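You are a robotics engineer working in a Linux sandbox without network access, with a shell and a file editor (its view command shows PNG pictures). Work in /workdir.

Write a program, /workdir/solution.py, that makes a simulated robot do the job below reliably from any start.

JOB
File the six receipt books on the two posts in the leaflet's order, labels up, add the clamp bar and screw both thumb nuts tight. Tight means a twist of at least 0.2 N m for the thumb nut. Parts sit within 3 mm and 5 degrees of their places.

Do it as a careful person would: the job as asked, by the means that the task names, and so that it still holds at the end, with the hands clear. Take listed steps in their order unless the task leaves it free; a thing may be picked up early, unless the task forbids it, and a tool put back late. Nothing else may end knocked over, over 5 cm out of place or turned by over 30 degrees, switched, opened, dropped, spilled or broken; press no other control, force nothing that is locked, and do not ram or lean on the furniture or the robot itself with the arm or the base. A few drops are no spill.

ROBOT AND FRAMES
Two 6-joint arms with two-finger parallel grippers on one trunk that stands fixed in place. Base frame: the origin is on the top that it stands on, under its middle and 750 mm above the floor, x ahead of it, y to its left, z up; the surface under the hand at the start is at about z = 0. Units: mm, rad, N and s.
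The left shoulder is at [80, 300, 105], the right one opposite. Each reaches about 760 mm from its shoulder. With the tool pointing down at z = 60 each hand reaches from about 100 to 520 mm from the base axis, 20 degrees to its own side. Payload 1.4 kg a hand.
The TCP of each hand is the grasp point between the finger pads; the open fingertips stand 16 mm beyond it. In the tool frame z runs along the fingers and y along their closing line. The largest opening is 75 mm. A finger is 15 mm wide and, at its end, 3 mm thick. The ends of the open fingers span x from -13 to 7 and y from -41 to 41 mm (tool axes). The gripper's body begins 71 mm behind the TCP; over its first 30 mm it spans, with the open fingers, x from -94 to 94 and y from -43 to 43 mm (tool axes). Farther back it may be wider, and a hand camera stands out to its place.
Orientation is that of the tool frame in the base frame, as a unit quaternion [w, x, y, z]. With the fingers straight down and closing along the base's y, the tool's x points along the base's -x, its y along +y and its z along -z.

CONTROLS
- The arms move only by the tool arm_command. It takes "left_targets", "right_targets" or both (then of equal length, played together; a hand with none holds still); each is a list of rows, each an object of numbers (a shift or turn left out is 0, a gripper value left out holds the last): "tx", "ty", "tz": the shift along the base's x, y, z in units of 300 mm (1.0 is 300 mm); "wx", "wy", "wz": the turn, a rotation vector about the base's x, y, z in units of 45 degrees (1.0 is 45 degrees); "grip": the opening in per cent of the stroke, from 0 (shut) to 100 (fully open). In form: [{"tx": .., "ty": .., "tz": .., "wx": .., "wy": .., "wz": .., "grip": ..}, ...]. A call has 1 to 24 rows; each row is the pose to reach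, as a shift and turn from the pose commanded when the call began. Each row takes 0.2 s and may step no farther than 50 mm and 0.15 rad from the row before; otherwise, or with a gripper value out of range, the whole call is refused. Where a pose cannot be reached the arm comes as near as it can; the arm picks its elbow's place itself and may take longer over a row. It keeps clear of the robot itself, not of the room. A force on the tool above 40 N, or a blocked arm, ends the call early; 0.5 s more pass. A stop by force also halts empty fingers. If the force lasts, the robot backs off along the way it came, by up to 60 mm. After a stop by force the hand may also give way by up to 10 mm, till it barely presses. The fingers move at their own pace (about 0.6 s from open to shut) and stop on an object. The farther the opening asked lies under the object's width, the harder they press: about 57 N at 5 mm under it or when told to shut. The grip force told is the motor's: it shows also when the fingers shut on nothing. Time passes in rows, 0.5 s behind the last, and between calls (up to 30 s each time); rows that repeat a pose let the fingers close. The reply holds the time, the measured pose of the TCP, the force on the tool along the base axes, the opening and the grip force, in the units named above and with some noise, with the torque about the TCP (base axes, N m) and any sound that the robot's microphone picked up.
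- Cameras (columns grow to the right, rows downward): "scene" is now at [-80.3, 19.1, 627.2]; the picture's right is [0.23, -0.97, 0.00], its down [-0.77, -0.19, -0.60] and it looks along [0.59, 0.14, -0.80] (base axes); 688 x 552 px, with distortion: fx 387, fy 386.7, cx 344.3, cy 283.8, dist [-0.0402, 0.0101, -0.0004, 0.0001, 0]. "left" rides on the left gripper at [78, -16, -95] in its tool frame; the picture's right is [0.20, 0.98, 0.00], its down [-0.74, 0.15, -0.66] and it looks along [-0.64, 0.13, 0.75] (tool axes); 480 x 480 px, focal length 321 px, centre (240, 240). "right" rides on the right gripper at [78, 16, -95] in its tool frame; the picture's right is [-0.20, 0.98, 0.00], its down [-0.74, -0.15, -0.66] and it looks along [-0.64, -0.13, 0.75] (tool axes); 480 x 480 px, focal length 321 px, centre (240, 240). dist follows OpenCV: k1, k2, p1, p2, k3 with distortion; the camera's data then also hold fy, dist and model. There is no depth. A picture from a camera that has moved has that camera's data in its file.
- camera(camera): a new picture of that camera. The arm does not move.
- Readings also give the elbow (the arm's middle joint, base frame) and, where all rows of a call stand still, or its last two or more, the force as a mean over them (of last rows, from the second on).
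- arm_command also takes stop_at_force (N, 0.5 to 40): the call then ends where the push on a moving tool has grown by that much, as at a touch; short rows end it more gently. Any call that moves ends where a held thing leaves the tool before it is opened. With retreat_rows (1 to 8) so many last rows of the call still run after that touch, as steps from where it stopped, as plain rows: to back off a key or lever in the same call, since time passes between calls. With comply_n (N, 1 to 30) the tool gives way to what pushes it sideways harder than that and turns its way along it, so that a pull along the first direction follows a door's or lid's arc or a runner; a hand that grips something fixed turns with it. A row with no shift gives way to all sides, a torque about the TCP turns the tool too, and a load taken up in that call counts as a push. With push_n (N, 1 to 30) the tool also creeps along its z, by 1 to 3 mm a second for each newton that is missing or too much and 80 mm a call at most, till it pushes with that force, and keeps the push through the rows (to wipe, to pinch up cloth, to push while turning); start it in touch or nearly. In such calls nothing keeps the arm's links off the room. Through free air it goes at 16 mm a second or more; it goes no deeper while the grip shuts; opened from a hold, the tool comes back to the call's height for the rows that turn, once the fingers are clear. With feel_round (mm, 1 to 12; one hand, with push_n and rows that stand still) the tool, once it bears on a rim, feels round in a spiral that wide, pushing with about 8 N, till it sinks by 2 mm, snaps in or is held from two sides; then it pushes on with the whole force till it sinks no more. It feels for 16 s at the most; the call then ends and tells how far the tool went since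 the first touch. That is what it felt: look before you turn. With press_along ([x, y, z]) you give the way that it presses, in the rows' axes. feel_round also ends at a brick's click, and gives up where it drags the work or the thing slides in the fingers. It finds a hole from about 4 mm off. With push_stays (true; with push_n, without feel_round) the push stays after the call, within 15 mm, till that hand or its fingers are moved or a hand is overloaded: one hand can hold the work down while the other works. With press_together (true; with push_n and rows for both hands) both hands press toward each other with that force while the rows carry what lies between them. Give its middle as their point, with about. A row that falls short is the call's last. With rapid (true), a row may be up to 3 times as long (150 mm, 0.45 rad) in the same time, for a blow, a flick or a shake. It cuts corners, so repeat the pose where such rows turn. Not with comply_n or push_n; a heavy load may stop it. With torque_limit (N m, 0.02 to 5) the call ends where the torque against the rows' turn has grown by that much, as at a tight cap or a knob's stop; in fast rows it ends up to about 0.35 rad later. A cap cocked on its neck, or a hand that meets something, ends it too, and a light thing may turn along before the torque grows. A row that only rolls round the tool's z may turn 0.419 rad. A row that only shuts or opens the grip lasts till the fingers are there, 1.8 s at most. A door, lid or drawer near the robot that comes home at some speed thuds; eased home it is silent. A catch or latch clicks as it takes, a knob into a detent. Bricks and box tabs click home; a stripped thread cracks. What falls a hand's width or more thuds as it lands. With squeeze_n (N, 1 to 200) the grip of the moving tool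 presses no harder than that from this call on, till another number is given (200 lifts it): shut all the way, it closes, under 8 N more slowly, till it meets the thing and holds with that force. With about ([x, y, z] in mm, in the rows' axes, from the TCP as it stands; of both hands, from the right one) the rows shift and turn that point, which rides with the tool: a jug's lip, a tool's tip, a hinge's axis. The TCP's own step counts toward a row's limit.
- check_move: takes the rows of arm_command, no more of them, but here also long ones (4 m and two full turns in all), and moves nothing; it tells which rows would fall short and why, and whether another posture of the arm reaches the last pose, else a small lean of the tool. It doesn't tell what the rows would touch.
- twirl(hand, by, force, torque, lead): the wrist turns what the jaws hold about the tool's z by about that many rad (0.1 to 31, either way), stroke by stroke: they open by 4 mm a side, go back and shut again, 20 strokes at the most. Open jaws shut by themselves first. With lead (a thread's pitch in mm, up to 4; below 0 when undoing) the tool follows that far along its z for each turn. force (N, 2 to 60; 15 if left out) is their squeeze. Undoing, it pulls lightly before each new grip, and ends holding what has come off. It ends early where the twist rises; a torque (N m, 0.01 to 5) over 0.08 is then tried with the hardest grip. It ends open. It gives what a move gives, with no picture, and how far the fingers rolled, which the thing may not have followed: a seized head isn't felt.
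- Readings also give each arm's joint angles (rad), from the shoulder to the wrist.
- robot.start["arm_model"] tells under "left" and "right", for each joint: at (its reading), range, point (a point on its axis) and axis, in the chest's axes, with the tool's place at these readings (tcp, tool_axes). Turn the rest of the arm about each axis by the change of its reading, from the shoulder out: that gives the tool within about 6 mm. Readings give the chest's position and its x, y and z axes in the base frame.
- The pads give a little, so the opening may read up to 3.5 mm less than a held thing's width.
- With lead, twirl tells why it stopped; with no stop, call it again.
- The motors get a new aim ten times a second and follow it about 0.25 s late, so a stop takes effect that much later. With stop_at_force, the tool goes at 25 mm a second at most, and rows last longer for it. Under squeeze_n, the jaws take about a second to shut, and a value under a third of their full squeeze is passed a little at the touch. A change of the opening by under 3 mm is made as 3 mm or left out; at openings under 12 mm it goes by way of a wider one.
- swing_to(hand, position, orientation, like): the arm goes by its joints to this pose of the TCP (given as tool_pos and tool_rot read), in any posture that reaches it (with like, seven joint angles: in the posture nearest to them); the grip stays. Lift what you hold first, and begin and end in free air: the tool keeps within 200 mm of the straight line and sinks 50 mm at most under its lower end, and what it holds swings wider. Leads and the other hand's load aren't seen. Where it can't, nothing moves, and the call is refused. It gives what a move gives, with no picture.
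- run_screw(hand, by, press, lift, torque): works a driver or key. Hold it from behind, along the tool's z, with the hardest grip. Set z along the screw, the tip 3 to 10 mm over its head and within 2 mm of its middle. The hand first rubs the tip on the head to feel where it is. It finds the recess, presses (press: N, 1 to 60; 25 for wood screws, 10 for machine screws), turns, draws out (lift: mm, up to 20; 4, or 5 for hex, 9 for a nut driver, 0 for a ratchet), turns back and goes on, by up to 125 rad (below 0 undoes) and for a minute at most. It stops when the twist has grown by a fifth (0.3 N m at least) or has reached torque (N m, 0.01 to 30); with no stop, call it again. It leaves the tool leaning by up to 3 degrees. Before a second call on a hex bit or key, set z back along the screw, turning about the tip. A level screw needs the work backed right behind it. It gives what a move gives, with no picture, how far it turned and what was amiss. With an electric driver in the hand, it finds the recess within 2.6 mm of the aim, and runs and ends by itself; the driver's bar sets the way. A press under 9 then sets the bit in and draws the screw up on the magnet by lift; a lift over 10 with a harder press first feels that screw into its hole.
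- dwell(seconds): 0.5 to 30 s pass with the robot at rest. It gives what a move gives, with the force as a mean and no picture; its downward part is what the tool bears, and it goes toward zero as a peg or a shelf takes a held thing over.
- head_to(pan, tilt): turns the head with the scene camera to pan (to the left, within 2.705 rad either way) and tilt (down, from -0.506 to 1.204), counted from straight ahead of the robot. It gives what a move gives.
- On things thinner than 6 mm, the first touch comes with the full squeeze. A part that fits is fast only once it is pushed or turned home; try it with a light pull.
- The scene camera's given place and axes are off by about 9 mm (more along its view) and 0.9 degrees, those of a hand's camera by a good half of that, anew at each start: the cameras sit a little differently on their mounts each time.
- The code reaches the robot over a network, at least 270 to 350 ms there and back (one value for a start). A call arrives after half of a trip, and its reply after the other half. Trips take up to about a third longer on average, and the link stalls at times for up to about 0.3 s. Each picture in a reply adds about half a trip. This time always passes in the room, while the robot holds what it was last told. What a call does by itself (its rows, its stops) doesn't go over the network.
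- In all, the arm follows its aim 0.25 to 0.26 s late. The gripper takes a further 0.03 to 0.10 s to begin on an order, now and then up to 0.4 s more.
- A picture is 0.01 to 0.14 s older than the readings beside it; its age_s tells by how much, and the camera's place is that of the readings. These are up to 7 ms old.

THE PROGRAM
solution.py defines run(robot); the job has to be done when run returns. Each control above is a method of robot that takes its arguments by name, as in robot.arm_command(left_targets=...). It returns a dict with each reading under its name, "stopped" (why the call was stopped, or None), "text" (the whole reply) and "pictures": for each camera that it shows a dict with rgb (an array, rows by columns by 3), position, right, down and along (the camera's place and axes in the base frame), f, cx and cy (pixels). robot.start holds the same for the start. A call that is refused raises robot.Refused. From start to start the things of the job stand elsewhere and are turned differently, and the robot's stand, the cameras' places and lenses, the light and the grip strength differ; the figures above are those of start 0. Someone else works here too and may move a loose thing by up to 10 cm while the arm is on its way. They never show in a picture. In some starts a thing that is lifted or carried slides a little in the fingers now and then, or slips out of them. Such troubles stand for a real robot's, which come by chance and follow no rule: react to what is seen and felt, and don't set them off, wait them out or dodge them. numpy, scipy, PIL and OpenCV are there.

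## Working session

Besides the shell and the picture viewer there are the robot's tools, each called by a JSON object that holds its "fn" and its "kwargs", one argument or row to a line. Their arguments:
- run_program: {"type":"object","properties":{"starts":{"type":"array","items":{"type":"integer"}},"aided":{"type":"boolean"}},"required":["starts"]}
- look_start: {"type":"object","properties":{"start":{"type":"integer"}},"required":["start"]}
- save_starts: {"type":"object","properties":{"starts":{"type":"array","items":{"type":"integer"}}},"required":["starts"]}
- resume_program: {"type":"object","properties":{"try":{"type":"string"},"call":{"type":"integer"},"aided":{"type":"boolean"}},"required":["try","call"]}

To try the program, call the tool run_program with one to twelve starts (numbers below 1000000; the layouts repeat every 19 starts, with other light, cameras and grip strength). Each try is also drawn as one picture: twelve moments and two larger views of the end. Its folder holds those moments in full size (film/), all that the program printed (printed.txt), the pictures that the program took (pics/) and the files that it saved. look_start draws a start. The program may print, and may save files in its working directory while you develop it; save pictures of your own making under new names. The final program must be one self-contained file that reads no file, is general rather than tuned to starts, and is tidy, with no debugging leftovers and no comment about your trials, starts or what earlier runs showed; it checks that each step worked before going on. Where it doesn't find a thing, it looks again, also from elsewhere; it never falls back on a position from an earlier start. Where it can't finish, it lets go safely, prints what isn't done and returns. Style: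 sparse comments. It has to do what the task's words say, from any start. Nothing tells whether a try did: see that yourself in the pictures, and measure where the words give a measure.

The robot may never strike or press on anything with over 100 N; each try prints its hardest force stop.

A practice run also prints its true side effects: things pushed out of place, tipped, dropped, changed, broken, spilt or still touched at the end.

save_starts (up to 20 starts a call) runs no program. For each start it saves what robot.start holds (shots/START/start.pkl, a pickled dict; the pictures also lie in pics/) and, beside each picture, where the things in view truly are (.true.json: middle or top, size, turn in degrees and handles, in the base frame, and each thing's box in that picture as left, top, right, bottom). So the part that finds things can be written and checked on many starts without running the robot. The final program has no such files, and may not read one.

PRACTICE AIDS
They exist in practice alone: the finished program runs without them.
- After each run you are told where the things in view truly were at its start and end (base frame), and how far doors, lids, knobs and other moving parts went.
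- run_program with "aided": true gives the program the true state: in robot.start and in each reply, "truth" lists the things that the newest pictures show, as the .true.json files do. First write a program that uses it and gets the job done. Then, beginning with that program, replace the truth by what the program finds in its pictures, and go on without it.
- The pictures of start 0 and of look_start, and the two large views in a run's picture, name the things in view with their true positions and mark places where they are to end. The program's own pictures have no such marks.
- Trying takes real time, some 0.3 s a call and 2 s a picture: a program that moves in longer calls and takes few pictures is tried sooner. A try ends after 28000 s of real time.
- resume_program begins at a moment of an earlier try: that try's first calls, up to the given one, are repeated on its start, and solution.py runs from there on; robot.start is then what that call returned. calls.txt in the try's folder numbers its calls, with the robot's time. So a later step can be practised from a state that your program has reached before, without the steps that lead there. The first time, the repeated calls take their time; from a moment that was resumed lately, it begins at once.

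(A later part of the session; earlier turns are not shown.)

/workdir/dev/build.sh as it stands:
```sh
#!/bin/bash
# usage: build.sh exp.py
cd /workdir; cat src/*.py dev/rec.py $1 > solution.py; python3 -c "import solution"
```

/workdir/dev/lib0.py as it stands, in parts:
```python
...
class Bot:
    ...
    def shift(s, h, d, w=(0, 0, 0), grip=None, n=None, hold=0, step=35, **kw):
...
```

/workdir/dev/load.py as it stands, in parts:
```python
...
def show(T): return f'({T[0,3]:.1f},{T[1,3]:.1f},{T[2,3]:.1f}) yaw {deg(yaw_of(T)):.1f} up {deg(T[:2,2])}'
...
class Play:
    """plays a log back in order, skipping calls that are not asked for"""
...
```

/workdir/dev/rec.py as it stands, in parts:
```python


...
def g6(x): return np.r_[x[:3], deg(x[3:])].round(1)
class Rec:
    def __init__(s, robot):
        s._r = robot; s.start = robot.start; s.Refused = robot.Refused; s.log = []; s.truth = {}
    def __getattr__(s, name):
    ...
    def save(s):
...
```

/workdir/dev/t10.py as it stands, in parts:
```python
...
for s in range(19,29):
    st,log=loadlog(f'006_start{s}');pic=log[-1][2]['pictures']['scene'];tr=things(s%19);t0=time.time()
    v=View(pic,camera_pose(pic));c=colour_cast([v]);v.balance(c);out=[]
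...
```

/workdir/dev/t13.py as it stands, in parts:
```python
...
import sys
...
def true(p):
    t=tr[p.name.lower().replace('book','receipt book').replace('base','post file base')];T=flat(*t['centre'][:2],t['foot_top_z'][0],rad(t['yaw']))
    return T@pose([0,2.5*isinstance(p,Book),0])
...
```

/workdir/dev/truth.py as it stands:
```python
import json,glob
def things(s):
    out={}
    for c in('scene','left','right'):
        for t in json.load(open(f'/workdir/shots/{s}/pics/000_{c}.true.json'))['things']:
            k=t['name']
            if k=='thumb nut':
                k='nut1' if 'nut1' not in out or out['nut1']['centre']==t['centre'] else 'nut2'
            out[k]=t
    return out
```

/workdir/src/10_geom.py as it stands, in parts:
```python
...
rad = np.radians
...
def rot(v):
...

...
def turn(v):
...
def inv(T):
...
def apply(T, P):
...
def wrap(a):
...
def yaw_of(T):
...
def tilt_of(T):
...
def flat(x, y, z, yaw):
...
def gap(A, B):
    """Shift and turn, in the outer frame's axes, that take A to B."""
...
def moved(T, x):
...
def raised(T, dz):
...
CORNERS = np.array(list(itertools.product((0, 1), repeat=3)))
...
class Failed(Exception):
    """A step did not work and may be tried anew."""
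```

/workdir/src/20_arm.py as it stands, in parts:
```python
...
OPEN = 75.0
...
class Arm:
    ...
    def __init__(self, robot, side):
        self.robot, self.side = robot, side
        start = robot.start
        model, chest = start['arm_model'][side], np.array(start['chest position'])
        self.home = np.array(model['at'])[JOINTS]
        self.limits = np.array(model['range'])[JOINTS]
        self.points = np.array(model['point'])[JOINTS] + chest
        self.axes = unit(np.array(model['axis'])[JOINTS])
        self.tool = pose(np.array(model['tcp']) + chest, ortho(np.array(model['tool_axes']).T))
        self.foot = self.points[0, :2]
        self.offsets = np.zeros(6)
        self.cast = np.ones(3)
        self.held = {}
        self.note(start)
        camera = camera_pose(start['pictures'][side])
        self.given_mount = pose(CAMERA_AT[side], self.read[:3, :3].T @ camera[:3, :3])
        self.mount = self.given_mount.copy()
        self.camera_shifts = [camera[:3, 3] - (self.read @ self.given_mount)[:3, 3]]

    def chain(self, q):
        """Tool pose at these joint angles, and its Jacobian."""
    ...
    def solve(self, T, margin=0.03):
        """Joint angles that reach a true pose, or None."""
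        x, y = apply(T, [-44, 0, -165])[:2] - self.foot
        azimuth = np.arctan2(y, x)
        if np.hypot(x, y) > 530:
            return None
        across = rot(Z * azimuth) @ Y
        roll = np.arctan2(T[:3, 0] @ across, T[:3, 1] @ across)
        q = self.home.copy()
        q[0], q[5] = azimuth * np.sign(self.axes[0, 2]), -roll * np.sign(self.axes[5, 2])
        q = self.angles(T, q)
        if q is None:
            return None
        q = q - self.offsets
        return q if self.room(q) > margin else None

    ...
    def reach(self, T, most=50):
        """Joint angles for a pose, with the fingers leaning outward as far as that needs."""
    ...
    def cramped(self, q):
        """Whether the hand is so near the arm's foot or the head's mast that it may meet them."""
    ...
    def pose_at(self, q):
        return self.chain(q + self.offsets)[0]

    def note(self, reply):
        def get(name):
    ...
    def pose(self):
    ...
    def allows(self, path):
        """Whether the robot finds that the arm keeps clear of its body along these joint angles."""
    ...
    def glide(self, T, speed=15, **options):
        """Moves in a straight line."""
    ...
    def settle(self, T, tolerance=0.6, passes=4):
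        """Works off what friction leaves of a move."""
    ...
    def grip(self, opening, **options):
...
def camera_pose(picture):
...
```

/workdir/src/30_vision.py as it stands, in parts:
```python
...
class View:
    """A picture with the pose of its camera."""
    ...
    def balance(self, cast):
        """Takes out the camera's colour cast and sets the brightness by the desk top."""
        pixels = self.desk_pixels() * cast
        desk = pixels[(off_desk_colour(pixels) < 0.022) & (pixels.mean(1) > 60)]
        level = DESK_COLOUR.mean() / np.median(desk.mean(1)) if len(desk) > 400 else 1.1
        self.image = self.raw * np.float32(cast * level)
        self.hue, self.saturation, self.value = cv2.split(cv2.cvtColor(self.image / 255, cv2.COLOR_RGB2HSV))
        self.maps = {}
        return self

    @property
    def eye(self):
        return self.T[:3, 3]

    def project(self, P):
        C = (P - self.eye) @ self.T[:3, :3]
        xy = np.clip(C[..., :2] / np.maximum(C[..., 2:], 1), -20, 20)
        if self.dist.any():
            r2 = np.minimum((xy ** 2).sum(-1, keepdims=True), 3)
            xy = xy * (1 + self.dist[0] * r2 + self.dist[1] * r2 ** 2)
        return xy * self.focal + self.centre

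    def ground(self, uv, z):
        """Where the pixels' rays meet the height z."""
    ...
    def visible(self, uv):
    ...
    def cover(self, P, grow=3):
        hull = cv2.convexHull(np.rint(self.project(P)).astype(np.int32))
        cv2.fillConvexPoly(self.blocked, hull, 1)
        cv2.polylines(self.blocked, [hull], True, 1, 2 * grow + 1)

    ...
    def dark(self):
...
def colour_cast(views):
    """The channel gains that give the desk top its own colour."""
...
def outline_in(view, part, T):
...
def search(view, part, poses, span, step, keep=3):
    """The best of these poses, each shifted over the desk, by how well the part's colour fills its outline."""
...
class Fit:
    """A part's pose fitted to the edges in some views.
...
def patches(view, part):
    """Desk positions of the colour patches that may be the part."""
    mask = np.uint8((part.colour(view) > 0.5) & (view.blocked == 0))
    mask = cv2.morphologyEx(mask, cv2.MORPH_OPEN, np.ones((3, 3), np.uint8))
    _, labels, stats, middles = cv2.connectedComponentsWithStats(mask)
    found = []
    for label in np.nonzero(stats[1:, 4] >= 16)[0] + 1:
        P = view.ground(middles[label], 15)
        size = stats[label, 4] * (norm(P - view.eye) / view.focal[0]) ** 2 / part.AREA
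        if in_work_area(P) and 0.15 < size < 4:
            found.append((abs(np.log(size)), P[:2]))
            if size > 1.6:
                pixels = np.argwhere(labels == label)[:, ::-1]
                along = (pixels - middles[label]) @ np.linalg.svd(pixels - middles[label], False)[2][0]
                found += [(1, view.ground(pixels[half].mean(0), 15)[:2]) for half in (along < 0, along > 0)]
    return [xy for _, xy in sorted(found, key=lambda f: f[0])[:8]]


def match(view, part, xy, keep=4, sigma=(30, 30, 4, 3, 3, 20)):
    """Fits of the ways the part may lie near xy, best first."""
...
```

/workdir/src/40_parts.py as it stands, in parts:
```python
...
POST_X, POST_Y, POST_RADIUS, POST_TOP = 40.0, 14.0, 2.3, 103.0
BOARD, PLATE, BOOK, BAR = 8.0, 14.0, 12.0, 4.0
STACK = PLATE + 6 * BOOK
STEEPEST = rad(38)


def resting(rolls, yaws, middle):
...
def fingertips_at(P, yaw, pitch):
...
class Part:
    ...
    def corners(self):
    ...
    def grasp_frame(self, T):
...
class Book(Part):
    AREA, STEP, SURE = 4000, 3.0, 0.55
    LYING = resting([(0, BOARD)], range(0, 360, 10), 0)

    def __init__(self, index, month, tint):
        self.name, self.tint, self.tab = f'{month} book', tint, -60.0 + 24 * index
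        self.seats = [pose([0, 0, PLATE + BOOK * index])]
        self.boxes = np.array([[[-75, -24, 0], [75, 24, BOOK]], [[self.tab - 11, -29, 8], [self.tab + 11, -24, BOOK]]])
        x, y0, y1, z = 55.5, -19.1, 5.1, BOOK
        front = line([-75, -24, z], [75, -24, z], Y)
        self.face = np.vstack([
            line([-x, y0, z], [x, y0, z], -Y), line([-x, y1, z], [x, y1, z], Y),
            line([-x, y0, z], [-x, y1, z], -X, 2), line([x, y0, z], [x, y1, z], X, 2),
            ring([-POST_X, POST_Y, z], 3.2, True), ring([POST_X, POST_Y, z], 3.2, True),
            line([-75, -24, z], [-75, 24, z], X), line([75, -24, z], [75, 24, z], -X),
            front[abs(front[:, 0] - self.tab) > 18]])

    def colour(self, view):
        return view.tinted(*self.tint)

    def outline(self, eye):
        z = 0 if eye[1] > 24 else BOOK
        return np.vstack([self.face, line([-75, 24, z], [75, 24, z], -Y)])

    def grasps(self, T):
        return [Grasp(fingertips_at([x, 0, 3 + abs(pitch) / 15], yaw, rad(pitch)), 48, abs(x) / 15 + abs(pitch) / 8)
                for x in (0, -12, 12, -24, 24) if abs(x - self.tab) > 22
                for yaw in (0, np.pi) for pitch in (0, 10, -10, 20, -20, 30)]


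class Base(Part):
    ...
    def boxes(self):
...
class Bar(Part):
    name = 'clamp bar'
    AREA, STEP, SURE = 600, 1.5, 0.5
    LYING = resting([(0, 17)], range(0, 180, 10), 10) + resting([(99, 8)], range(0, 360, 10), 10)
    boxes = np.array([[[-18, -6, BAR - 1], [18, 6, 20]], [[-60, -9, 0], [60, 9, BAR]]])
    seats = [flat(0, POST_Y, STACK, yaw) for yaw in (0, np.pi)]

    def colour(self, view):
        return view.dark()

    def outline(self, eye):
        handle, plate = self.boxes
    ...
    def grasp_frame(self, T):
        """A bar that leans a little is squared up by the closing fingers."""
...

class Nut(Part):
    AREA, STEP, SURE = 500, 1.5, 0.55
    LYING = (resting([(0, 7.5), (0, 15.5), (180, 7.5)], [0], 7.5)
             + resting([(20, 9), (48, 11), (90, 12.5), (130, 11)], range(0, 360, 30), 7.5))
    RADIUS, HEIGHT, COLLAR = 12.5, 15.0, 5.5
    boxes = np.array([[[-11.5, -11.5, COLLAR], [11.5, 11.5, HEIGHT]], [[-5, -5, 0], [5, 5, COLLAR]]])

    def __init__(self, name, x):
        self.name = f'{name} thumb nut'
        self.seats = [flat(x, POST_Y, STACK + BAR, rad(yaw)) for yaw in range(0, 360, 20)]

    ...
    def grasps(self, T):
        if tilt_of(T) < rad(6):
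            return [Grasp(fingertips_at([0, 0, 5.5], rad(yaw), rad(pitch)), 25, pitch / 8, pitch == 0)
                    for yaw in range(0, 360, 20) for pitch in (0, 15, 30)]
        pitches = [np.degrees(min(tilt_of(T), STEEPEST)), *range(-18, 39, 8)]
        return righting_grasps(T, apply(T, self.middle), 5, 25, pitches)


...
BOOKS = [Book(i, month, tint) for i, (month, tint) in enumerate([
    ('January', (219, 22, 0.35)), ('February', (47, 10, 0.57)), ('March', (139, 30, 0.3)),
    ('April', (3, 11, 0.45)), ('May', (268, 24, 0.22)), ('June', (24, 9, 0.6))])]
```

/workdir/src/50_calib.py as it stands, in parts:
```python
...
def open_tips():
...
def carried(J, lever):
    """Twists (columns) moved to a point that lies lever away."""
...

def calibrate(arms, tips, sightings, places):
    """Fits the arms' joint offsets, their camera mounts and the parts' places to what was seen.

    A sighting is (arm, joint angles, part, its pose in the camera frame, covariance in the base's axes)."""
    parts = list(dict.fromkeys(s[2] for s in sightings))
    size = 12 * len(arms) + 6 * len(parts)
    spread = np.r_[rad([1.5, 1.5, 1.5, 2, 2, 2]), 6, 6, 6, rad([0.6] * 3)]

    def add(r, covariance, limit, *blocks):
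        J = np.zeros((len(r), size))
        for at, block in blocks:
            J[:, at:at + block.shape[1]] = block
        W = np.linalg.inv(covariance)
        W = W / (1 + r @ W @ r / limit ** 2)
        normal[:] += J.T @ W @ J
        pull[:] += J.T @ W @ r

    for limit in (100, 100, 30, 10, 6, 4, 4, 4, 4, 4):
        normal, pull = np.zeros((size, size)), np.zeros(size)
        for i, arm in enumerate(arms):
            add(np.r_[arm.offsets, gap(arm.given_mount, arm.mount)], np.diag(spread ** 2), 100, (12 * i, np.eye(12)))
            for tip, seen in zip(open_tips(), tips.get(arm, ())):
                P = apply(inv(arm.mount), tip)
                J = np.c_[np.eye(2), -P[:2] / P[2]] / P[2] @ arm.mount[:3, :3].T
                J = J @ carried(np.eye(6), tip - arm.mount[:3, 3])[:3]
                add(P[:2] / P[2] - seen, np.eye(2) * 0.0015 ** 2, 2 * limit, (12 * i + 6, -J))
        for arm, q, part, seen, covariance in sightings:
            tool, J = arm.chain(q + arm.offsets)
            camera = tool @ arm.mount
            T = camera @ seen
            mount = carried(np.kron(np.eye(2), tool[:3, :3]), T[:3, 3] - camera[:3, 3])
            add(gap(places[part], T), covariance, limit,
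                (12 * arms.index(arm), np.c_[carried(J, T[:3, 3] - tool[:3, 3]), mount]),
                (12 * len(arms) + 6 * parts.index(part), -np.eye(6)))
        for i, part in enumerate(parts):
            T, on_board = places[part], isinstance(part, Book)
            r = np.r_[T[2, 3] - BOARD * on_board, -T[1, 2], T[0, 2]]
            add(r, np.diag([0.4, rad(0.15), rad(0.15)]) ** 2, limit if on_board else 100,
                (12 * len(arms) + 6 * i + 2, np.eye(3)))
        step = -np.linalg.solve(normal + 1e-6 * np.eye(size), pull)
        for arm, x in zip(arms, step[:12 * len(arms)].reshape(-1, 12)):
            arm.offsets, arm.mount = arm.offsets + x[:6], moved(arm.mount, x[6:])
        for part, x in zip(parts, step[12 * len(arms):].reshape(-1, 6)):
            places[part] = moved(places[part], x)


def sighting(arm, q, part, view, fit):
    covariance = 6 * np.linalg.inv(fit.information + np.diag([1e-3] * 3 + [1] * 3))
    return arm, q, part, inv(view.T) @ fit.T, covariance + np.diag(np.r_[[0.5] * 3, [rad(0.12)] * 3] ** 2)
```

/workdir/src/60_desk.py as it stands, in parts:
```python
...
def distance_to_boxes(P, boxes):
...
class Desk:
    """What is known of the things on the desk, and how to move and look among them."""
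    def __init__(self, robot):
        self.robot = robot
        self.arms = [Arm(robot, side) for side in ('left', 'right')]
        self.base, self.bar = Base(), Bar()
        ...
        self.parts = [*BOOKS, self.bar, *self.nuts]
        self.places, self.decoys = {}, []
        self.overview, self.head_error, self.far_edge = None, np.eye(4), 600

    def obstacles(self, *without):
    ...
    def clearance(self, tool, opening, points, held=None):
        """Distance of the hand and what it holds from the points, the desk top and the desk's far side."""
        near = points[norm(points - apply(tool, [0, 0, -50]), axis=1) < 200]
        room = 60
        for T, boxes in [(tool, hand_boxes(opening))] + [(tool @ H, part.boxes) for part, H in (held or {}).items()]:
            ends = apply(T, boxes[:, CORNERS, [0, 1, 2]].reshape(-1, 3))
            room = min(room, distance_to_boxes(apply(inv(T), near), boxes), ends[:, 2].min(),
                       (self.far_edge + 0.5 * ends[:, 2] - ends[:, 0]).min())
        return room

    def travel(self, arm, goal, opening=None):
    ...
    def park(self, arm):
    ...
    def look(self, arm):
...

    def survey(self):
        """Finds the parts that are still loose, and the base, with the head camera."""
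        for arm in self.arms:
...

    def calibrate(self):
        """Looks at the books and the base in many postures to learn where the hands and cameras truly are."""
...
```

View /workdir/pics/a.png

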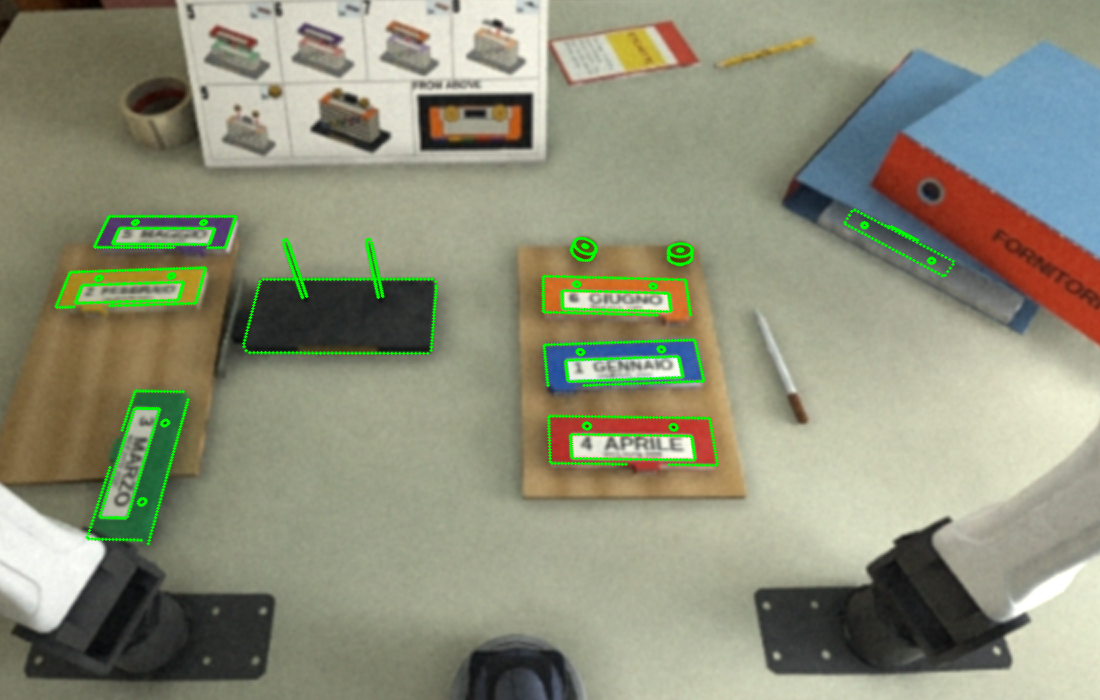

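```bash
cd /workdir && python3 - <<'E'
import re
def sub(f,a,b,n=1):
    s=open(f).read(); assert a in s,(f,a); open(f,'w').write(s.replace(a,b) if n==0 else s.replace(a,b,n))
f='src/20_arm.py'
sub(f,"        self.offsets = np.zeros(6)\n","        self.offsets, self.shift = np.zeros(6), np.zeros(3)\n")
sub(f,"        x, y = apply(T, [-44, 0, -165])[:2] - self.foot\n","        T = pose(-self.shift) @ T\n        x, y = apply(T, [-44, 0, -165])[:2] - self.foot\n")
sub(f,"        return self.chain(q + self.offsets)[0]\n","        return pose(self.shift) @ self.chain(q + self.offsets)[0]\n")
f='src/50_calib.py'
s=open(f).read()
i=s.index("def calibrate("); j=s.index("def sighting(")
s=s[:i]+'''def calibrate(arms, tips, sightings, places):
    """Fits the arms' joint offsets, their camera mounts, their feet and the parts' places to what was seen.

    A sighting is (arm, joint angles, part, its pose in the camera frame, covariance in the base's axes)."""
    parts = list(dict.fromkeys(s[2] for s in sightings))
    column = {arm: 15 * i for i, arm in enumerate(arms)}
    column.update({part: 15 * len(arms) + 6 * i for i, part in enumerate(parts)})
    size = 15 * len(arms) + 6 * len(parts)
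    spread = np.r_[rad([1.5, 2, 2, 2, 2, 3]), 6, 6, 6, rad([0.6] * 3), 10, 10, 10]

    def add(r, covariance, limit, *blocks):
        J = np.zeros((len(r), size))
        for at, block in blocks:
            J[:, at:at + block.shape[1]] = block
        W = np.linalg.inv(covariance)
        W = W / (1 + r @ W @ r / limit ** 2)
        normal[:] += J.T @ W @ J
        pull[:] += J.T @ W @ r

    for limit in (100, 100, 30, 10, 6, 4, 4, 4, 4, 4):
        normal, pull = np.zeros((size, size)), np.zeros(size)
        for arm in arms:
            at = column[arm]
            add(np.r_[arm.offsets, gap(arm.given_mount, arm.mount), arm.shift], np.diag(spread ** 2), 100,
                (at, np.eye(15)))
            add(gap(arm.tool, arm.pose_at(arm.home))[:3], np.eye(3) * 4 ** 2, 100,
                (at, arm.chain(arm.home + arm.offsets)[1][:3]), (at + 12, np.eye(3)))
            for tip, seen in zip(open_tips(), tips.get(arm, ())):
                P = apply(inv(arm.mount), tip)
                J = np.c_[np.eye(2), -P[:2] / P[2]] / P[2] @ arm.mount[:3, :3].T
                J = J @ carried(np.eye(6), tip - arm.mount[:3, 3])[:3]
                add(P[:2] / P[2] - seen, np.eye(2) * 0.0015 ** 2, 2 * limit, (at + 6, -J))
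        for arm, q, part, seen, covariance in sightings:
            tool, J = arm.pose_at(q), arm.chain(q + arm.offsets)[1]
            camera = tool @ arm.mount
            T = camera @ seen
            mount = carried(np.kron(np.eye(2), tool[:3, :3]), T[:3, 3] - camera[:3, 3])
            add(gap(places[part], T), covariance, limit, (column[part], -np.eye(6)),
                (column[arm], np.c_[carried(J, T[:3, 3] - tool[:3, 3]), mount, np.eye(6)[:, :3]]))
        for part in parts:
            T, on_board = places[part], isinstance(part, Book)
            r = np.r_[T[2, 3] - BOARD * on_board, -T[1, 2], T[0, 2]]
            add(r, np.diag([0.4, rad(0.15), rad(0.15)]) ** 2, limit if on_board else 100, (column[part] + 2, np.eye(3)))
        step = -np.linalg.solve(normal + 1e-6 * np.eye(size), pull)
        for arm in arms:
            x = step[column[arm]:]
            arm.offsets, arm.mount, arm.shift = arm.offsets + x[:6], moved(arm.mount, x[6:12]), arm.shift + x[12:15]
        for part in parts:
            places[part] = moved(places[part], step[column[part]:])


'''+s[j:]
open(f,'w').write(s)
E
cat dev/t14.py; cat > /tmp/a.py <<'E'
exec(open('/workdir/dev/load.py').read())
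import sys; sys.path.insert(0,'/workdir/dev')
from truth import things
for s in (23,25,26,30,35,36):
    d=Desk(Play(f'010_start{s}'))
    d.survey(); d.calibrate()
    t=things(s%19)
    print(s,[ (a.offsets*57.3).round(1).tolist()+a.shift.round(0).tolist() for a in d.arms])
    for p in [d.base]+BOOKS:
        k=[k for k in t if p.name.split()[0].lower() in k][0]
        c=apply(d.places[p],[0,0,51] if p is d.base else [0,-2.5,6])
        print('   ',(c-t[k]['centre']).round(0),end='')
    print()
E
python3 /tmp/a.py
```

```text
exec(open('/workdir/dev/t13.py').read().split("for arm,q,p,seen,C in")[0])
S=K['S']
def fit(fixed,flex=False,shift=False,tipw=1):
    tot=0
    for a in d.arms:
        SS=[s for s in S if s[0] is a];parts=list(dict.fromkeys(s[2] for s in SS))
        def res(x):
            M=moved(a.given_mount,x[6:12]);r=[x[:12]/np.r_[rad([1.5,1.5,1.5,2,2,2]),6,6,6,rad([.6]*3)],x[12:15]/(0.03 if flex else 1e-5),x[15:18]/(10 if shift else 1e-3)]
            PL={p:moved(true(p),x[18+6*i:24+6*i]) for i,p in enumerate(parts)}
            r.append(x[18:]/np.tile([fixed,fixed,.3,.002,.002,.01 if fixed<1 else 1],len(parts)))
            for _,q,p,seen,C in SS:
                T,J=a.chain(q);tau=J[2]/400*np.array([0,1,1,1,0,0])
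                T=pose(x[15:18])@a.chain(q+x[:6]+tau*np.r_[0,x[12:15],0,0])[0]
                e=np.linalg.cholesky(np.linalg.inv(C)).T@gap(PL[p],T@M@seen);s2=e@e/16+1e-9;r.append(e*np.sqrt(np.log1p(s2)/s2))
            P=apply(inv(M),open_tips());r.append((P[:,:2]/P[:,2:]-K['tips'][a]).ravel()/.0015*tipw)
            return np.concatenate(r)
        s=least_squares(res,np.zeros(18+6*len(parts)),x_scale='jac',max_nfev=15)
        sd=np.sqrt(np.diag(np.linalg.inv(s.jac.T@s.jac)))
        print(a.side,fixed,flex,shift,f'cost {2*s.cost:.0f}',deg(s.x[:6]),g6(s.x[6:12]),deg(s.x[12:15]),s.x[15:18],'part0',s.x[18:20],sd[18:20])
fit(100);fit(.4);fit(.4,False,True)
23 [[0.8, 0.1, -0.8, -1.2, 1.7, -1.1, -7.0, -1.0, -2.0], [0.5, -0.2, 1.0, -0.7, 0.8, 0.3, 1.0, -0.0, 3.0]]
    [-0. -0.  1.]    [-1. -1.  0.]    [ 0.  0. -1.]    [0. 0. 0.]    [-1. -1.  0.]    [ 0.  0. -0.]    [-1. -0. -0.]
25 [[-0.0, 0.1, 0.9, 0.5, -0.3, 1.3, 5.0, 2.0, 3.0], [-0.0, 0.2, 0.5, -1.6, -0.6, -0.0, -4.0, -2.0, 4.0]]
    [ 1. -1.  1.]    [-0. -1. -0.]    [-1.  1. -0.]    [-2.  1.  0.]    [-1. -2.  0.]    [-1.  1. -0.]    [ 0. -0. -1.]
26 [[0.3, 0.3, 0.1, 3.2, 0.7, 0.3, 12.0, -0.0, -2.0], [0.6, 0.1, -0.3, -1.9, 0.1, -0.8, -9.0, -3.0, 1.0]]
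    [-0. -0.  0.]    [-1. -1. -0.]    [-2.  2. -0.]    [-2.  2.  0.]    [-0. -2.  0.]    [-2.  2. -0.]    [ 0.  1. -0.]
30 [[0.2, -0.4, 0.5, -1.3, 0.9, 0.4, -3.0, 0.0, 1.0], [0.4, 0.5, 1.7, -0.4, 1.6, -0.1, 4.0, 1.0, 9.0]]
    [3. 1. 0.]    [-1. -3. -0.]    [0. 3. 0.]    [-2.  2.  0.]    [-1. -3.  0.]    [ 0.  3. -0.]    [-1. -2. -1.]
35 [[0.6, 0.4, 0.6, 1.2, 1.8, 5.0, 6.0, 2.0, 4.0], [0.5, 0.2, 0.9, 1.8, 1.3, 2.3, 9.0, -1.0, 3.0]]
    [ 0. -1.  0.]    [-3. -1. -0.]    [ 0.  2. -0.]    [-4.  1.  1.]    [-3. -1.  0.]    [-2.  2. -0.]    [-3. -1. -0.]
36 [[0.6, -0.4, 1.6, -0.0, 1.5, 0.4, 6.0, 0.0, 3.0], [0.8, 1.0, 1.5, -1.4, 2.0, 0.9, -0.0, -1.0, 11.0]]
    [0. 1. 0.]    [-3. -3. -0.]    [-1.  2. -0.]    [-1.  1.  0.]    [-2. -3.  0.]    [-2.  1.  0.]    [-2. -1. -1.]
```

```bash
cd /workdir && python3 - <<'E'
def sub(f,a,b,n=1):
    s=open(f).read(); assert a in s,(f,a); open(f,'w').write(s.replace(a,b) if n==0 else s.replace(a,b,n))
f='src/60_desk.py'
sub(f,"self.overview, self.head_error, self.far_edge = None, np.eye(4), 600","self.overview, self.head_error = None, np.eye(4)\n        self.far_edge, self.sides = 600, (-600, 600)")
sub(f,'''points, the desk top and the desk's far side."""''','''points, the desk top and the work area's borders."""''')
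sub(f,'''            ends = apply(T, boxes[:, CORNERS, [0, 1, 2]].reshape(-1, 3))
            room = min(room, distance_to_boxes(apply(inv(T), near), boxes), ends[:, 2].min(),
                       (self.far_edge + 0.5 * ends[:, 2] - ends[:, 0]).min())
''','''            x, y, z = apply(T, boxes[:, CORNERS, [0, 1, 2]].reshape(-1, 3)).T
            beside = np.max([np.minimum(y - self.sides[0], self.sides[1] - y) + 0.6 * z, z - 110, 250 - x], 0)
            room = min(room, distance_to_boxes(apply(inv(T), near), boxes), z.min(), beside.min(),
                       (self.far_edge + 0.5 * z - x).min())
''')
s=open(f).read()
i=s.index("    def survey(self):"); j=s.index("    def calibrate(self):")
s=s[:i]+'''    def candidates(self, view, part):
        """Fits of the part in a view, best first, without those that have proved false."""
        marks = [T[:2, 3] for other, T in self.places.items() if isinstance(other, (Book, Base))]
        spots = [xy for xy in patches(view, part)
                 if isinstance(part, (Book, Base)) or not marks or norm(marks - xy, axis=1).min() < 250]
        taken = [(other, T[:2, 3]) for other, T in self.places.items() if other is not part] + self.decoys
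        fits = [fit for xy in spots for fit in match(view, part, xy)[:1] if fit.score > 0.4]
        return sorted((fit for fit in fits if not any(
            other.kind == part.kind and norm(xy - fit.T[:2, 3]) < 15 for other, xy in taken)), key=lambda fit: -fit.score)

    def survey(self):
        """Finds the base and the loose parts with the head camera, and notes those that have moved."""
        for arm in self.arms:
            self.park(arm)
        if self.overview is None:
            self.robot.head_to(pan=0.0, tilt=1.0)
        picture = self.robot.camera(camera='scene')['pictures']['scene']
        view = self.overview = View(picture, self.head_error @ camera_pose(picture))
        view.balance(colour_cast([view]))
        loose = [self.base] + [part for part in self.parts if part not in self.base.filed]
        for part in sorted(loose, key=lambda part: (part.AREA < 1000, part not in self.places)):
            T = self.places.get(part)
            if T is None or not search(view, part, [T], 6, 1.5)[0][0] > 0.25:
                fits = self.candidates(view, part)
                if fits and (T is None or norm(gap(T, fits[0].T)[:2]) > 12):
                    self.places[part] = T = fits[0].T
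                    self.examined.discard(part)
            if T is not None:
                for box in part.boxes:
                    view.cover(apply(T, corners(*box)), 0)
        view.blocked[:] = 0
        x, y = np.array([[450, 0]] + [T[:2, 3] for T in self.places.values()]).T
        self.far_edge, self.sides = x.max() + 80, (y.min() - 110, y.max() + 110)

'''+s[j:]
s=s.replace("self.places, self.decoys = {}, []","self.places, self.examined, self.decoys = {}, set(), []")
open(f,'w').write(s)
f='src/40_parts.py'
sub(f,'''    @property
    def middle(self):''','''    @property
    def kind(self):
        return self.name

    @property
    def middle(self):''')
sub(f,"class Nut(Part):\n","class Nut(Part):\n    kind = 'thumb nut'\n")
sub('src/30_vision.py',"cv2.polylines(self.blocked, [hull], True, 1, 2 * grow + 1)","cv2.polylines(self.blocked, [hull], True, 1, 2 * grow + 1)")
E
cat > /tmp/a.py <<'E'
exec(open('/workdir/dev/load.py').read())
import sys; sys.path.insert(0,'/workdir/dev')
from truth import things
for run in ['010_start30','010_start35','010_start36']+[f'006_start{s}' for s in range(19,29)]:
    s=int(run.split('start')[1])
    pl=Play(run)
    d=Desk(pl)
    for a in d.arms: pass
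    d.park=lambda arm:None
    t0=time.time();d.survey()
    t=things(s%19)
    out=[]
    for p,keys in ((d.bar,['clamp bar']),(d.nuts[0],['nut1','nut2']),(d.nuts[1],['nut1','nut2']),(d.base,['post file base'])):
        out.append(min(norm(d.places[p][:2,3]-t[k]['centre'][:2]) for k in keys) if p in d.places else -1)
    print(s,len(d.places),np.round(out),'%.1f'%(time.time()-t0))
    if s==30:
        v=d.overview
        for box in d.base.boxes: v.cover(apply(d.places[d.base],corners(*box)),0)
        print(patches(v,d.bar),[(f.score,show(f.T)) for f in match(v,d.bar,np.array([371,260.]))])
        im=np.hstack([np.clip(v.image,0,255).astype(np.uint8)[...,::-1][220:310,180:280],cv2.cvtColor(np.uint8(v.dark()*255*(1-.5*v.blocked)),8)[220:310,180:280]])
        cv2.imwrite('pics/a.png',cv2.resize(im,None,fx=5,fy=5,interpolation=cv2.INTER_NEAREST))
E
python3 /tmp/a.py
```

```text
30 9 [-1. 16. 21. 19.] 1.1
[array([ 552.93, -517.04]), array([176.65, 283.65]), array([ 533.98, -365.65]), array([ 484.97, -447.33]), array([ 540.69, -355.38]), array([ 527.09, -376.21]), array([ 503.31, -425.1 ]), array([ 466.75, -469.46])] [(np.float32(0.45796278), '(380.8,264.4,6.5) yaw -0.3 up [ 0.42 -3.69]'), (np.float32(0.43579283), '(372.6,254.9,8.9) yaw -177.5 up [-2.39 55.83]'), (np.float32(0.42679918), '(363.9,254.3,9.1) yaw -172.2 up [-7.54 55.75]'), (np.float32(0.37114176), '(386.0,254.9,9.7) yaw 171.0 up [ 9.   55.82]')]
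35 10 [11.  6. 10. 11.] 1.1
36 10 [25. 32. 32. 18.] 1.7
19 10 [14. 12. 15.  6.] 1.1
20 10 [24. 14. 19. 23.] 1.4
21 10 [18. 10.  9.  7.] 1.5
22 10 [ 9. 20. 21. 13.] 1.8
23 10 [14. 18. 10.  9.] 1.8
24 10 [20. 15. 27.  2.] 1.5
25 10 [8. 1. 5. 9.] 1.5
26 10 [9. 4. 4. 8.] 1.4
27 10 [21. 34. 28. 19.] 1.8
28 10 [14. 27.  8. 12.] 1.7
```

View /workdir/pics/a.png

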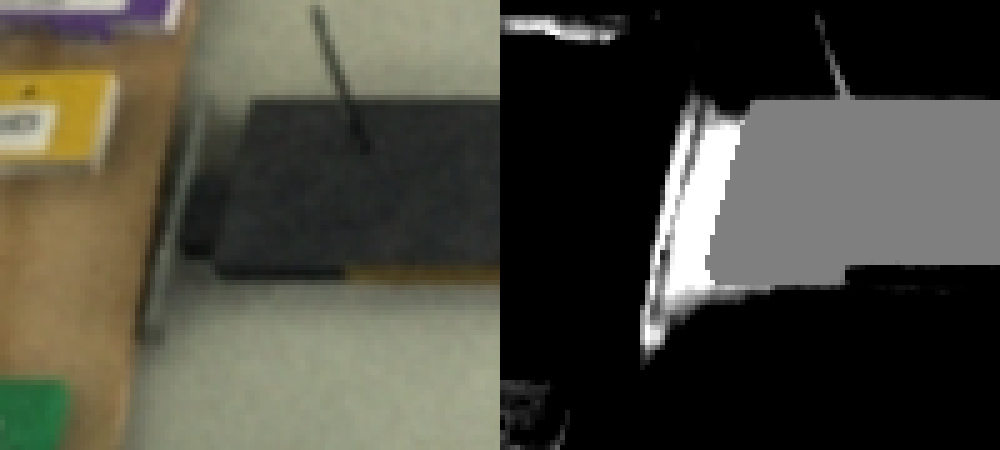

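```bash
cd /workdir && python3 - <<'E'
def sub(f,a,b,n=1):
    s=open(f).read(); assert a in s,(f,a); open(f,'w').write(s.replace(a,b) if n==0 else s.replace(a,b,n))
sub('src/30_vision.py',"    return [xy for _, xy in sorted(found, key=lambda f: f[0])[:8]]","    return [xy for _, xy in sorted(found, key=lambda f: f[0])]")
sub('src/30_vision.py',"0.15 < size < 4:","0.15 < size < 6:")
sub('src/60_desk.py',"fits = [fit for xy in spots for fit","fits = [fit for xy in spots[:8] for fit")
E
cat > src/70_plan.py <<'E'


HOVER = 65.0
SPREAD = 16.0


class Plan:
    """An arm, its grasp of a part, and where the part goes: onto a seat or, to be taken anew, onto a spot."""

    def __init__(self, cost, arm, grasp, spot=None):
        self.cost, self.arm, self.grasp, self.spot = cost, arm, grasp, spot


class Planner(Desk):
    """Chooses arms, grasps and spots."""

    def strain(self, arm, *poses):
        """What it costs an arm to take these poses; infinite where it can't."""
        cost = 0
        for T in poses:
            q = arm.solve(T, 0.05)
            if q is None:
                return np.inf
            cost = max(cost, 12 * max(0, 0.3 - arm.room(q)) + 3 * arm.cramped(q))
        return cost

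    def pick_cost(self, arm, tool, width, points):
        cost = self.strain(arm, tool, tool @ pose(-Z * 30))
        if cost == np.inf:
            return cost
        room = self.clearance(tool, width + SPREAD, points)
        return cost + max(0, 2.5 - room) * 4 if room > 0.5 else np.inf

    def seat_cost(self, arm, tool, seat, base):
        """The cost of filing a part, with the tool given in the part's frame."""
        tool = base @ seat @ tool
        return self.strain(arm, tool, raised(tool, POST_TOP + 8 - seat[2, 3]))

    def filings(self, part, base):
        """The plans by which an upright part can be filed, wherever it is taken from."""
        grasps = [grasp for grasp in part.grasps(np.eye(4)) if grasp.fits]
        plans = []
        for arm in self.arms:
            if isinstance(part, Nut):
                cost = self.turning(arm, base @ part.seats[0])[0]
                plans += [Plan(cost + grasp.cost, arm, grasp) for grasp in grasps]
            else:
                plans += [Plan(min(self.seat_cost(arm, grasp.tool, seat, base) for seat in part.seats) + grasp.cost,
                               arm, grasp) for grasp in grasps]
        return sorted((plan for plan in plans if plan.cost < np.inf), key=lambda plan: plan.cost)

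    def turning(self, arm, seat):
        """Cost and starting pose of the best stroke that an arm can turn a nut with."""
        def at(yaw, z):
            return fingertips_at(apply(seat, Z * (NUT_GRIP + z)), yaw_of(seat) + rad(yaw), 0)

        yaws = range(0, 360, 15)
        strains = {yaw: self.strain(arm, at(yaw, POST_TOP + 4 - seat[2, 3]), at(yaw, 0)) for yaw in yaws}
        options = [(max(strains[(middle + step) % 360] for step in range(-45, 46, 15)) + abs(wrap(rad(2 * middle))) * 2,
                    middle) for middle in yaws]
        cost, middle = min(options)
        return cost, at(middle + 45, 0)

    def direct(self, part, T, filings):
        """The plans that take the part from T straight to the posts."""
        if tilt_of(part.grasp_frame(T)) > part.UPRIGHT:
            return []
        points, frame = self.obstacles(part), part.grasp_frame(T)
        plans = []
        for plan in filings:
            if not plans or plan.cost < min(other.cost for other in plans) + 4:
                cost = self.pick_cost(plan.arm, frame @ plan.grasp.tool, plan.grasp.width, points)
                if cost < np.inf:
                    plans.append(Plan(plan.cost + cost, plan.arm, plan.grasp))
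        return sorted(plans, key=lambda plan: plan.cost)

    def allowed(self, part, plan):
        """Whether the hand keeps clear of the robot's own body at the grasp."""
        arm, tool = plan.arm, part.grasp_frame(self.places[part]) @ plan.grasp.tool
        path = [arm.reach(T) for T in (raised(tool, 100), tool @ pose(-Z * 30), tool)]
        return not arm.cramped(path[-1]) or all(q is not None for q in path) and arm.allows(path)

    def plan(self, part):
        filings = self.filings(part, self.places[self.base])
        for plan in self.direct(part, self.places[part], filings)[:12]:
            if self.allowed(part, plan):
                return plan
        raise Failed('no grasp')
E
cat > src/80_job.py <<'E'


SQUEEZE = 40.0


class Job(Planner):

    def refit(self, arm, part, span):
        """Looks at a part that lies about where it is thought to, and notes its pose."""
        view, T = self.look(arm), self.places[part]
        guesses = [pose(T[:3, 3]) @ turn(Z * rad(a)) @ pose(R=T[:3, :3]) for a in (-4, 0, 4)]
        found = search(view, part, guesses, span, part.STEP, 1)
        fit = Fit([view], part, found[0][1], sigma=part.POLISH) if found else None
        print('   refit', part.name, fit and (round(fit.score, 2), fit.count, g6(gap(T, fit.T))))
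        if not fit or fit.score < part.SURE:
            self.examined.discard(part)
            raise Failed('it is not where it was')
        self.places[part] = fit.T

    def pick(self, part, plan):
        arm, grasp = plan.arm, plan.grasp
        opening = min(OPEN, grasp.width + SPREAD)

        def tool(back):
            return part.grasp_frame(self.places[part]) @ grasp.tool @ pose(-Z * back)

        self.travel(arm, arm.reach(tool(HOVER)), OPEN)
        self.refit(arm, part, 12)
        arm.glide(tool(30), 20)
        self.refit(arm, part, 3)
        arm.glide(tool(26), grip=opening)
        arm.settle(tool(26), 1.0, 2)
        arm.glide(tool(0), 10)
        arm.settle(tool(0), 0.8, 2)
        print('   at grasp', g6(gap(arm.pose, tool(0))))
        arm.grip(0, squeeze_n=SQUEEZE)
        print('   opening', arm.opening, arm.reply['text'][:200])
        if not grasp.width - 5 < arm.opening < grasp.width + 3:
            raise Failed('the fingers missed it')
        arm.held = {part: inv(grasp.tool)}
        del self.places[part]
        arm.glide(raised(arm.pose, 35), 10)
        self.check_hold(arm, part)

    def check_hold(self, arm, part):
        """Looks how the part sits in the fingers; returns the view."""
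        view, T = self.look(arm), arm.pose @ arm.held[part]
        fit = Fit([view], part, T, (12, 8, 5, 3, 2, 2), sigma=(8, 8, 8, 6, 6, 6))
        H = inv(arm.pose) @ fit.T
        print('   hold', round(fit.score, 2), fit.count, g6(gap(arm.held[part], H)), arm.opening)
        if fit.score < part.SURE:
            raise Failed('it slipped')
        arm.held[part], view.solids[part] = H, fit.T
        return view

    def sight_shift(self, arm, view, part, seat):
        """How far beside its seat to hold the part so that the posts' tips show."""
        H, base = arm.held[part], self.places[self.base]
        tool = base @ raised(seat, POST_TOP + 8 - seat[2, 3]) @ inv(H)
        options = []
        for radius, angle in itertools.product((20, 30, 40, 55, 70), range(0, 360, 30)):
            shift = base[:3, :3] @ rot(Z * rad(angle)) @ X * radius
            if arm.solve(pose(shift) @ tool) is not None:
                counts = []
                for slack in (0.75, 1):
                    T = arm.pose @ inv(pose(shift * slack) @ tool) @ base
                    E = outline_in(view, self.base, T)
                    E = E[view.visible(view.project(apply(T, E[:, :3]))) & (E[:, 2] > POST_TOP - 20)]
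                    counts += [(norm(E[:, :2] - P[:2], axis=1) < 5).sum() for P in apply(seat, part.HOLES)]
                options.append((min(counts) + 0.3 * np.mean(counts) - radius / 10, shift))
        if not options:
            raise Failed('the posts are out of reach')
        return max(options, key=lambda option: option[0])[1]

    def fit_base(self, view, span):
        T = self.places[self.base]
        start = search(view, self.base, [T], span, 2, 1)[0][1] if span else T
        fit = Fit([view], self.base, start, (6, 4, 3, 2, 2), prior=T, sigma=(10, 10, 1.5, 0.5, 0.5, 3))
        print('   base', round(fit.score, 2), fit.count, g6(gap(T, fit.T)), np.sqrt(np.diag(np.linalg.inv(fit.information + 1e-6 * np.eye(6))))[:3])
        return fit

    def thread(self, arm, part):
        seat = min(part.seats, key=lambda S: self.seat_cost(arm, inv(arm.held[part]), S, self.places[self.base]))

        def tool(z):
            return self.places[self.base] @ raised(seat, z - seat[2, 3]) @ inv(arm.held[part])

        def miss():
            return g6(gap(seat, inv(self.places[self.base]) @ arm.pose @ arm.held[part]))

        shift = self.sight_shift(arm, self.check_hold(arm, part), part, seat)
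        print('   shift', shift)
        self.travel(arm, arm.reach(pose(shift) @ tool(POST_TOP + 22)))
        arm.glide(pose(shift) @ tool(POST_TOP + 8))
        self.places[self.base] = self.fit_base(self.check_hold(arm, part), 8).T
        arm.glide(tool(POST_TOP + 6))
        arm.settle(tool(POST_TOP + 4), 0.4, 3)
        print('   above', miss())
        self.fit_base(self.check_hold(arm, part), 0)
        arm.settle(tool(POST_TOP + 3), 0.4, 2)
        print('   above', miss())
        arm.glide(tool(POST_TOP - 8), 3)
        print('   in', miss(), arm.force)
        self.fit_base(self.check_hold(arm, part), 0)
        print('   in', miss(), arm.force)
        low = seat[2, 3] + 4
        arm.glide(tool(low), 10)
        print('   down', miss(), arm.force)
        arm.grip(arm.opening + 14)
        arm.held = {}
        self.base.filed.append(part)
        arm.glide(raised(arm.pose, POST_TOP + 10 - low))
        view = self.look(arm)
        view.solids = {self.base: self.places[self.base]}
        self.base.filed.pop()
        fit = Fit([view], part, self.places[self.base] @ seat)
        self.base.filed.append(part)
        print('   seated', round(fit.score, 2), g6(gap(seat, inv(self.places[self.base]) @ fit.T)))

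    def file(self, part):
        plan = self.plan(part)
        print(part.name, plan.arm.side, round(plan.cost, 1), plan.grasp.tool[:3, 3], plan.grasp.tool[:3, 2])
        self.pick(part, plan)
        self.thread(plan.arm, part)
E
python3 - <<'E'
def sub(f,a,b,n=1):
    s=open(f).read(); assert a in s,(f,a); open(f,'w').write(s.replace(a,b) if n==0 else s.replace(a,b,n))
f='/workdir/src/40_parts.py'
sub(f,"STEEPEST = rad(38)\n","STEEPEST = rad(38)\nNUT_GRIP = 6.5\n")
sub(f,"    AREA, STEP, SURE = 4000, 3.0, 0.55\n","    AREA, STEP, SURE, UPRIGHT = 4000, 3.0, 0.55, rad(25)\n    HOLES = [[-POST_X, POST_Y, 0], [POST_X, POST_Y, 0]]\n")
sub(f,"    AREA, STEP, SURE = 600, 1.5, 0.5\n","    AREA, STEP, SURE, UPRIGHT = 600, 1.5, 0.4, rad(25)\n    HOLES = [[-POST_X, 0, 0], [POST_X, 0, 0]]\n")
sub(f,"    AREA, STEP, SURE = 500, 1.5, 0.55\n","    AREA, STEP, SURE, UPRIGHT = 500, 1.5, 0.55, rad(6)\n    HOLES = [[0, 0, 0]]\n")
sub(f,"self.seats = [flat(x, POST_Y, STACK + BAR, rad(yaw)) for yaw in range(0, 360, 20)]","self.seats = [pose([x, POST_Y, STACK + BAR])]")
sub(f,"fingertips_at([0, 0, 5.5], rad(yaw)","fingertips_at([0, 0, NUT_GRIP], rad(yaw)")
E
cat >> dev/rec.py <<'E'
def checkpoint(job, tag=''):
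    n = len(job.robot.log) + getattr(job.robot, 'base_count', 0)
    arms = [{k: getattr(a, k) for k in ('offsets', 'shift', 'mount', 'given_mount', 'cast', 'camera_shifts', 'home', 'points', 'axes', 'tool', 'foot', 'limits')} for a in job.arms]
    for a, d in zip(job.arms, arms): d['held'] = {p.name: H for p, H in a.held.items()}
    st = dict(arms=arms, places={p.name: T for p, T in job.places.items()}, filed=[p.name for p in job.base.filed], examined=[p.name for p in job.examined],
              rest={k: getattr(job, k) for k in ('head_error', 'far_edge', 'sides')}, start={k: v for k, v in job.robot.start.items() if k != 'truth'}, n=n)
    pickle.dump(st, open(f'state_{n}.pkl', 'wb')); print('CHECKPOINT', n, tag)
def restore(cls, robot, path):
    st = pickle.load(open(path, 'rb')); live = robot.start
    robot.start = st['start']; robot.base_count = st['n']
    job = cls(robot); names = {p.name: p for p in [job.base] + job.parts}
    for a, d in zip(job.arms, st['arms']):
        a.__dict__.update(d); a.held = {names[k]: H for k, H in d['held'].items()}
    job.places = {names[k]: T for k, T in st['places'].items()}; job.base.filed = [names[k] for k in st['filed']]
    job.examined = {names[k] for k in st['examined']}; job.__dict__.update(st['rest']); job.overview = True
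    rep = robot.dwell(seconds=0.5)
    for a in job.arms: a.note(rep)
    return job
E
cat > /tmp/exp.py <<'E'
def run(robot):
    robot = Rec(robot)
    try:
        job = Job(robot)
        job.survey(); job.calibrate(); checkpoint(job, 'cal')
        for p, T in job.places.items(): print(p.name, show(T))
        for part in BOOKS[:2]:
            job.file(part); checkpoint(job, part.name)
    except Exception:
        traceback.print_exc(file=__import__('sys').stdout)
    finally:
        robot.save()
E
dev/build.sh /tmp/exp.py
```

```text
(no output)
```

{"fn": "run_program", "kwargs": {
  "starts": [19],
  "aided": true
}}

```text
start 19: the program ran to its end; ended at 86 s after 42 calls; force stops 0; side effects: none; picture: runs/011_start19/film.png
truly, at the start (base frame, mm): post file base middle [280.0, 114.0, 51.0], turned -8.0 degrees; january receipt book middle [274.0, -149.0, 14.0], turned -95.0 degrees; february receipt book middle [367.0, 340.0, 14.0], turned -94.0 degrees; march receipt book middle [175.0, 306.0, 14.0], turned 102.0 degrees; april receipt book middle [190.0, -138.0, 14.0], turned -98.0 degrees; may receipt book middle [283.0, 343.0, 14.0], turned -89.0 degrees; june receipt book middle [357.0, -159.0, 14.0], turned -99.0 degrees; clamp bar middle [452.0, 255.0, 17.0], turned -69.0 degrees; thumb nut middle [337.0, -266.0, 10.0], turned -176.0 degrees; thumb nut middle [435.0, -197.0, 16.0], turned -151.0 degrees; left receipt board middle [301.0, 343.0, 4.0], turned -92.0 degrees; ballpoint pen middle [271.0, -320.0, 4.0], turned -172.0 degrees; right receipt board middle [292.0, -151.0, 4.0], turned -97.0 degrees; tape roll middle [655.0, 385.0, 24.0], turned 180.0 degrees; file cover middle [519.0, -591.0,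 44.0], turned to -0.0 degrees (shut 0.0, open 178.0); lever arch file middle [520.0, -590.0, 23.0], turned 138.0 degrees
truly, at the end (base frame, mm): post file base middle [280.0, 114.0, 51.0], turned -8.0 degrees; january receipt book middle [274.0, -149.0, 14.0], turned -95.0 degrees; february receipt book middle [367.0, 340.0, 14.0], turned -94.0 degrees; march receipt book middle [175.0, 306.0, 14.0], turned 102.0 degrees; april receipt book middle [190.0, -138.0, 14.0], turned -98.0 degrees; may receipt book middle [283.0, 343.0, 14.0], turned -89.0 degrees; june receipt book middle [357.0, -159.0, 14.0], turned -99.0 degrees; clamp bar middle [452.0, 255.0, 17.0], turned -69.0 degrees; thumb nut middle [435.0, -197.0, 16.0], turned -151.0 degrees; left receipt board middle [301.0, 343.0, 4.0], turned -92.0 degrees; right receipt board middle [292.0, -151.0, 4.0], turned -97.0 degrees; receipt file leaflet middle [683.0, 111.0, 133.0], turned -90.0 degrees; ballpoint pen middle [271.0, -320.0, 4.0], turned -172.0 degrees
truly, parts that move: file cover turns from 0 (shut) to 178 (open) degrees: -0 at the start, -0 to -0 on the way, -0 at the end; file cover turns from 0 (shut) to 178 (open) degrees: -0 at the start, -0 to -0 on the way, -0 at the end; file cover turns from 0 (shut) to 178 (open) degrees: -0 at the start, -0 to -0 on the way, -0 at the end
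Traceback (most recent call last):
  File "solution.py", line 1305, in run
    job.survey(); job.calibrate(); checkpoint(job, 'cal')
                                   ~~~~~~~~~~^^^^^^^^^^^^
  File "solution.py", line 1284, in checkpoint
    n = len(job.robot.log) + getattr(job.robot, 'base_count', 0)
        ~~~~~~~~~~~~~~~~~~~^~~~~~~~~~~~~~~~~~~~~~~~~~~~~~~~~~~~~
TypeError: unsupported operand type(s) for +: 'int' and 'function'
```

```bash
cd /workdir && sed -i "s/s.log = \[\]; s.truth = {}/s.log = []; s.base_count = 0/" dev/rec.py && dev/build.sh /tmp/exp.py; cat runs/011_start19/calls.txt | cut -c1-150 | tail -5
```

```text
38 78.2 s camera
39 81.5 s arm_command
40 81.8 s camera
41 85.1 s arm_command
42 85.4 s camera
```

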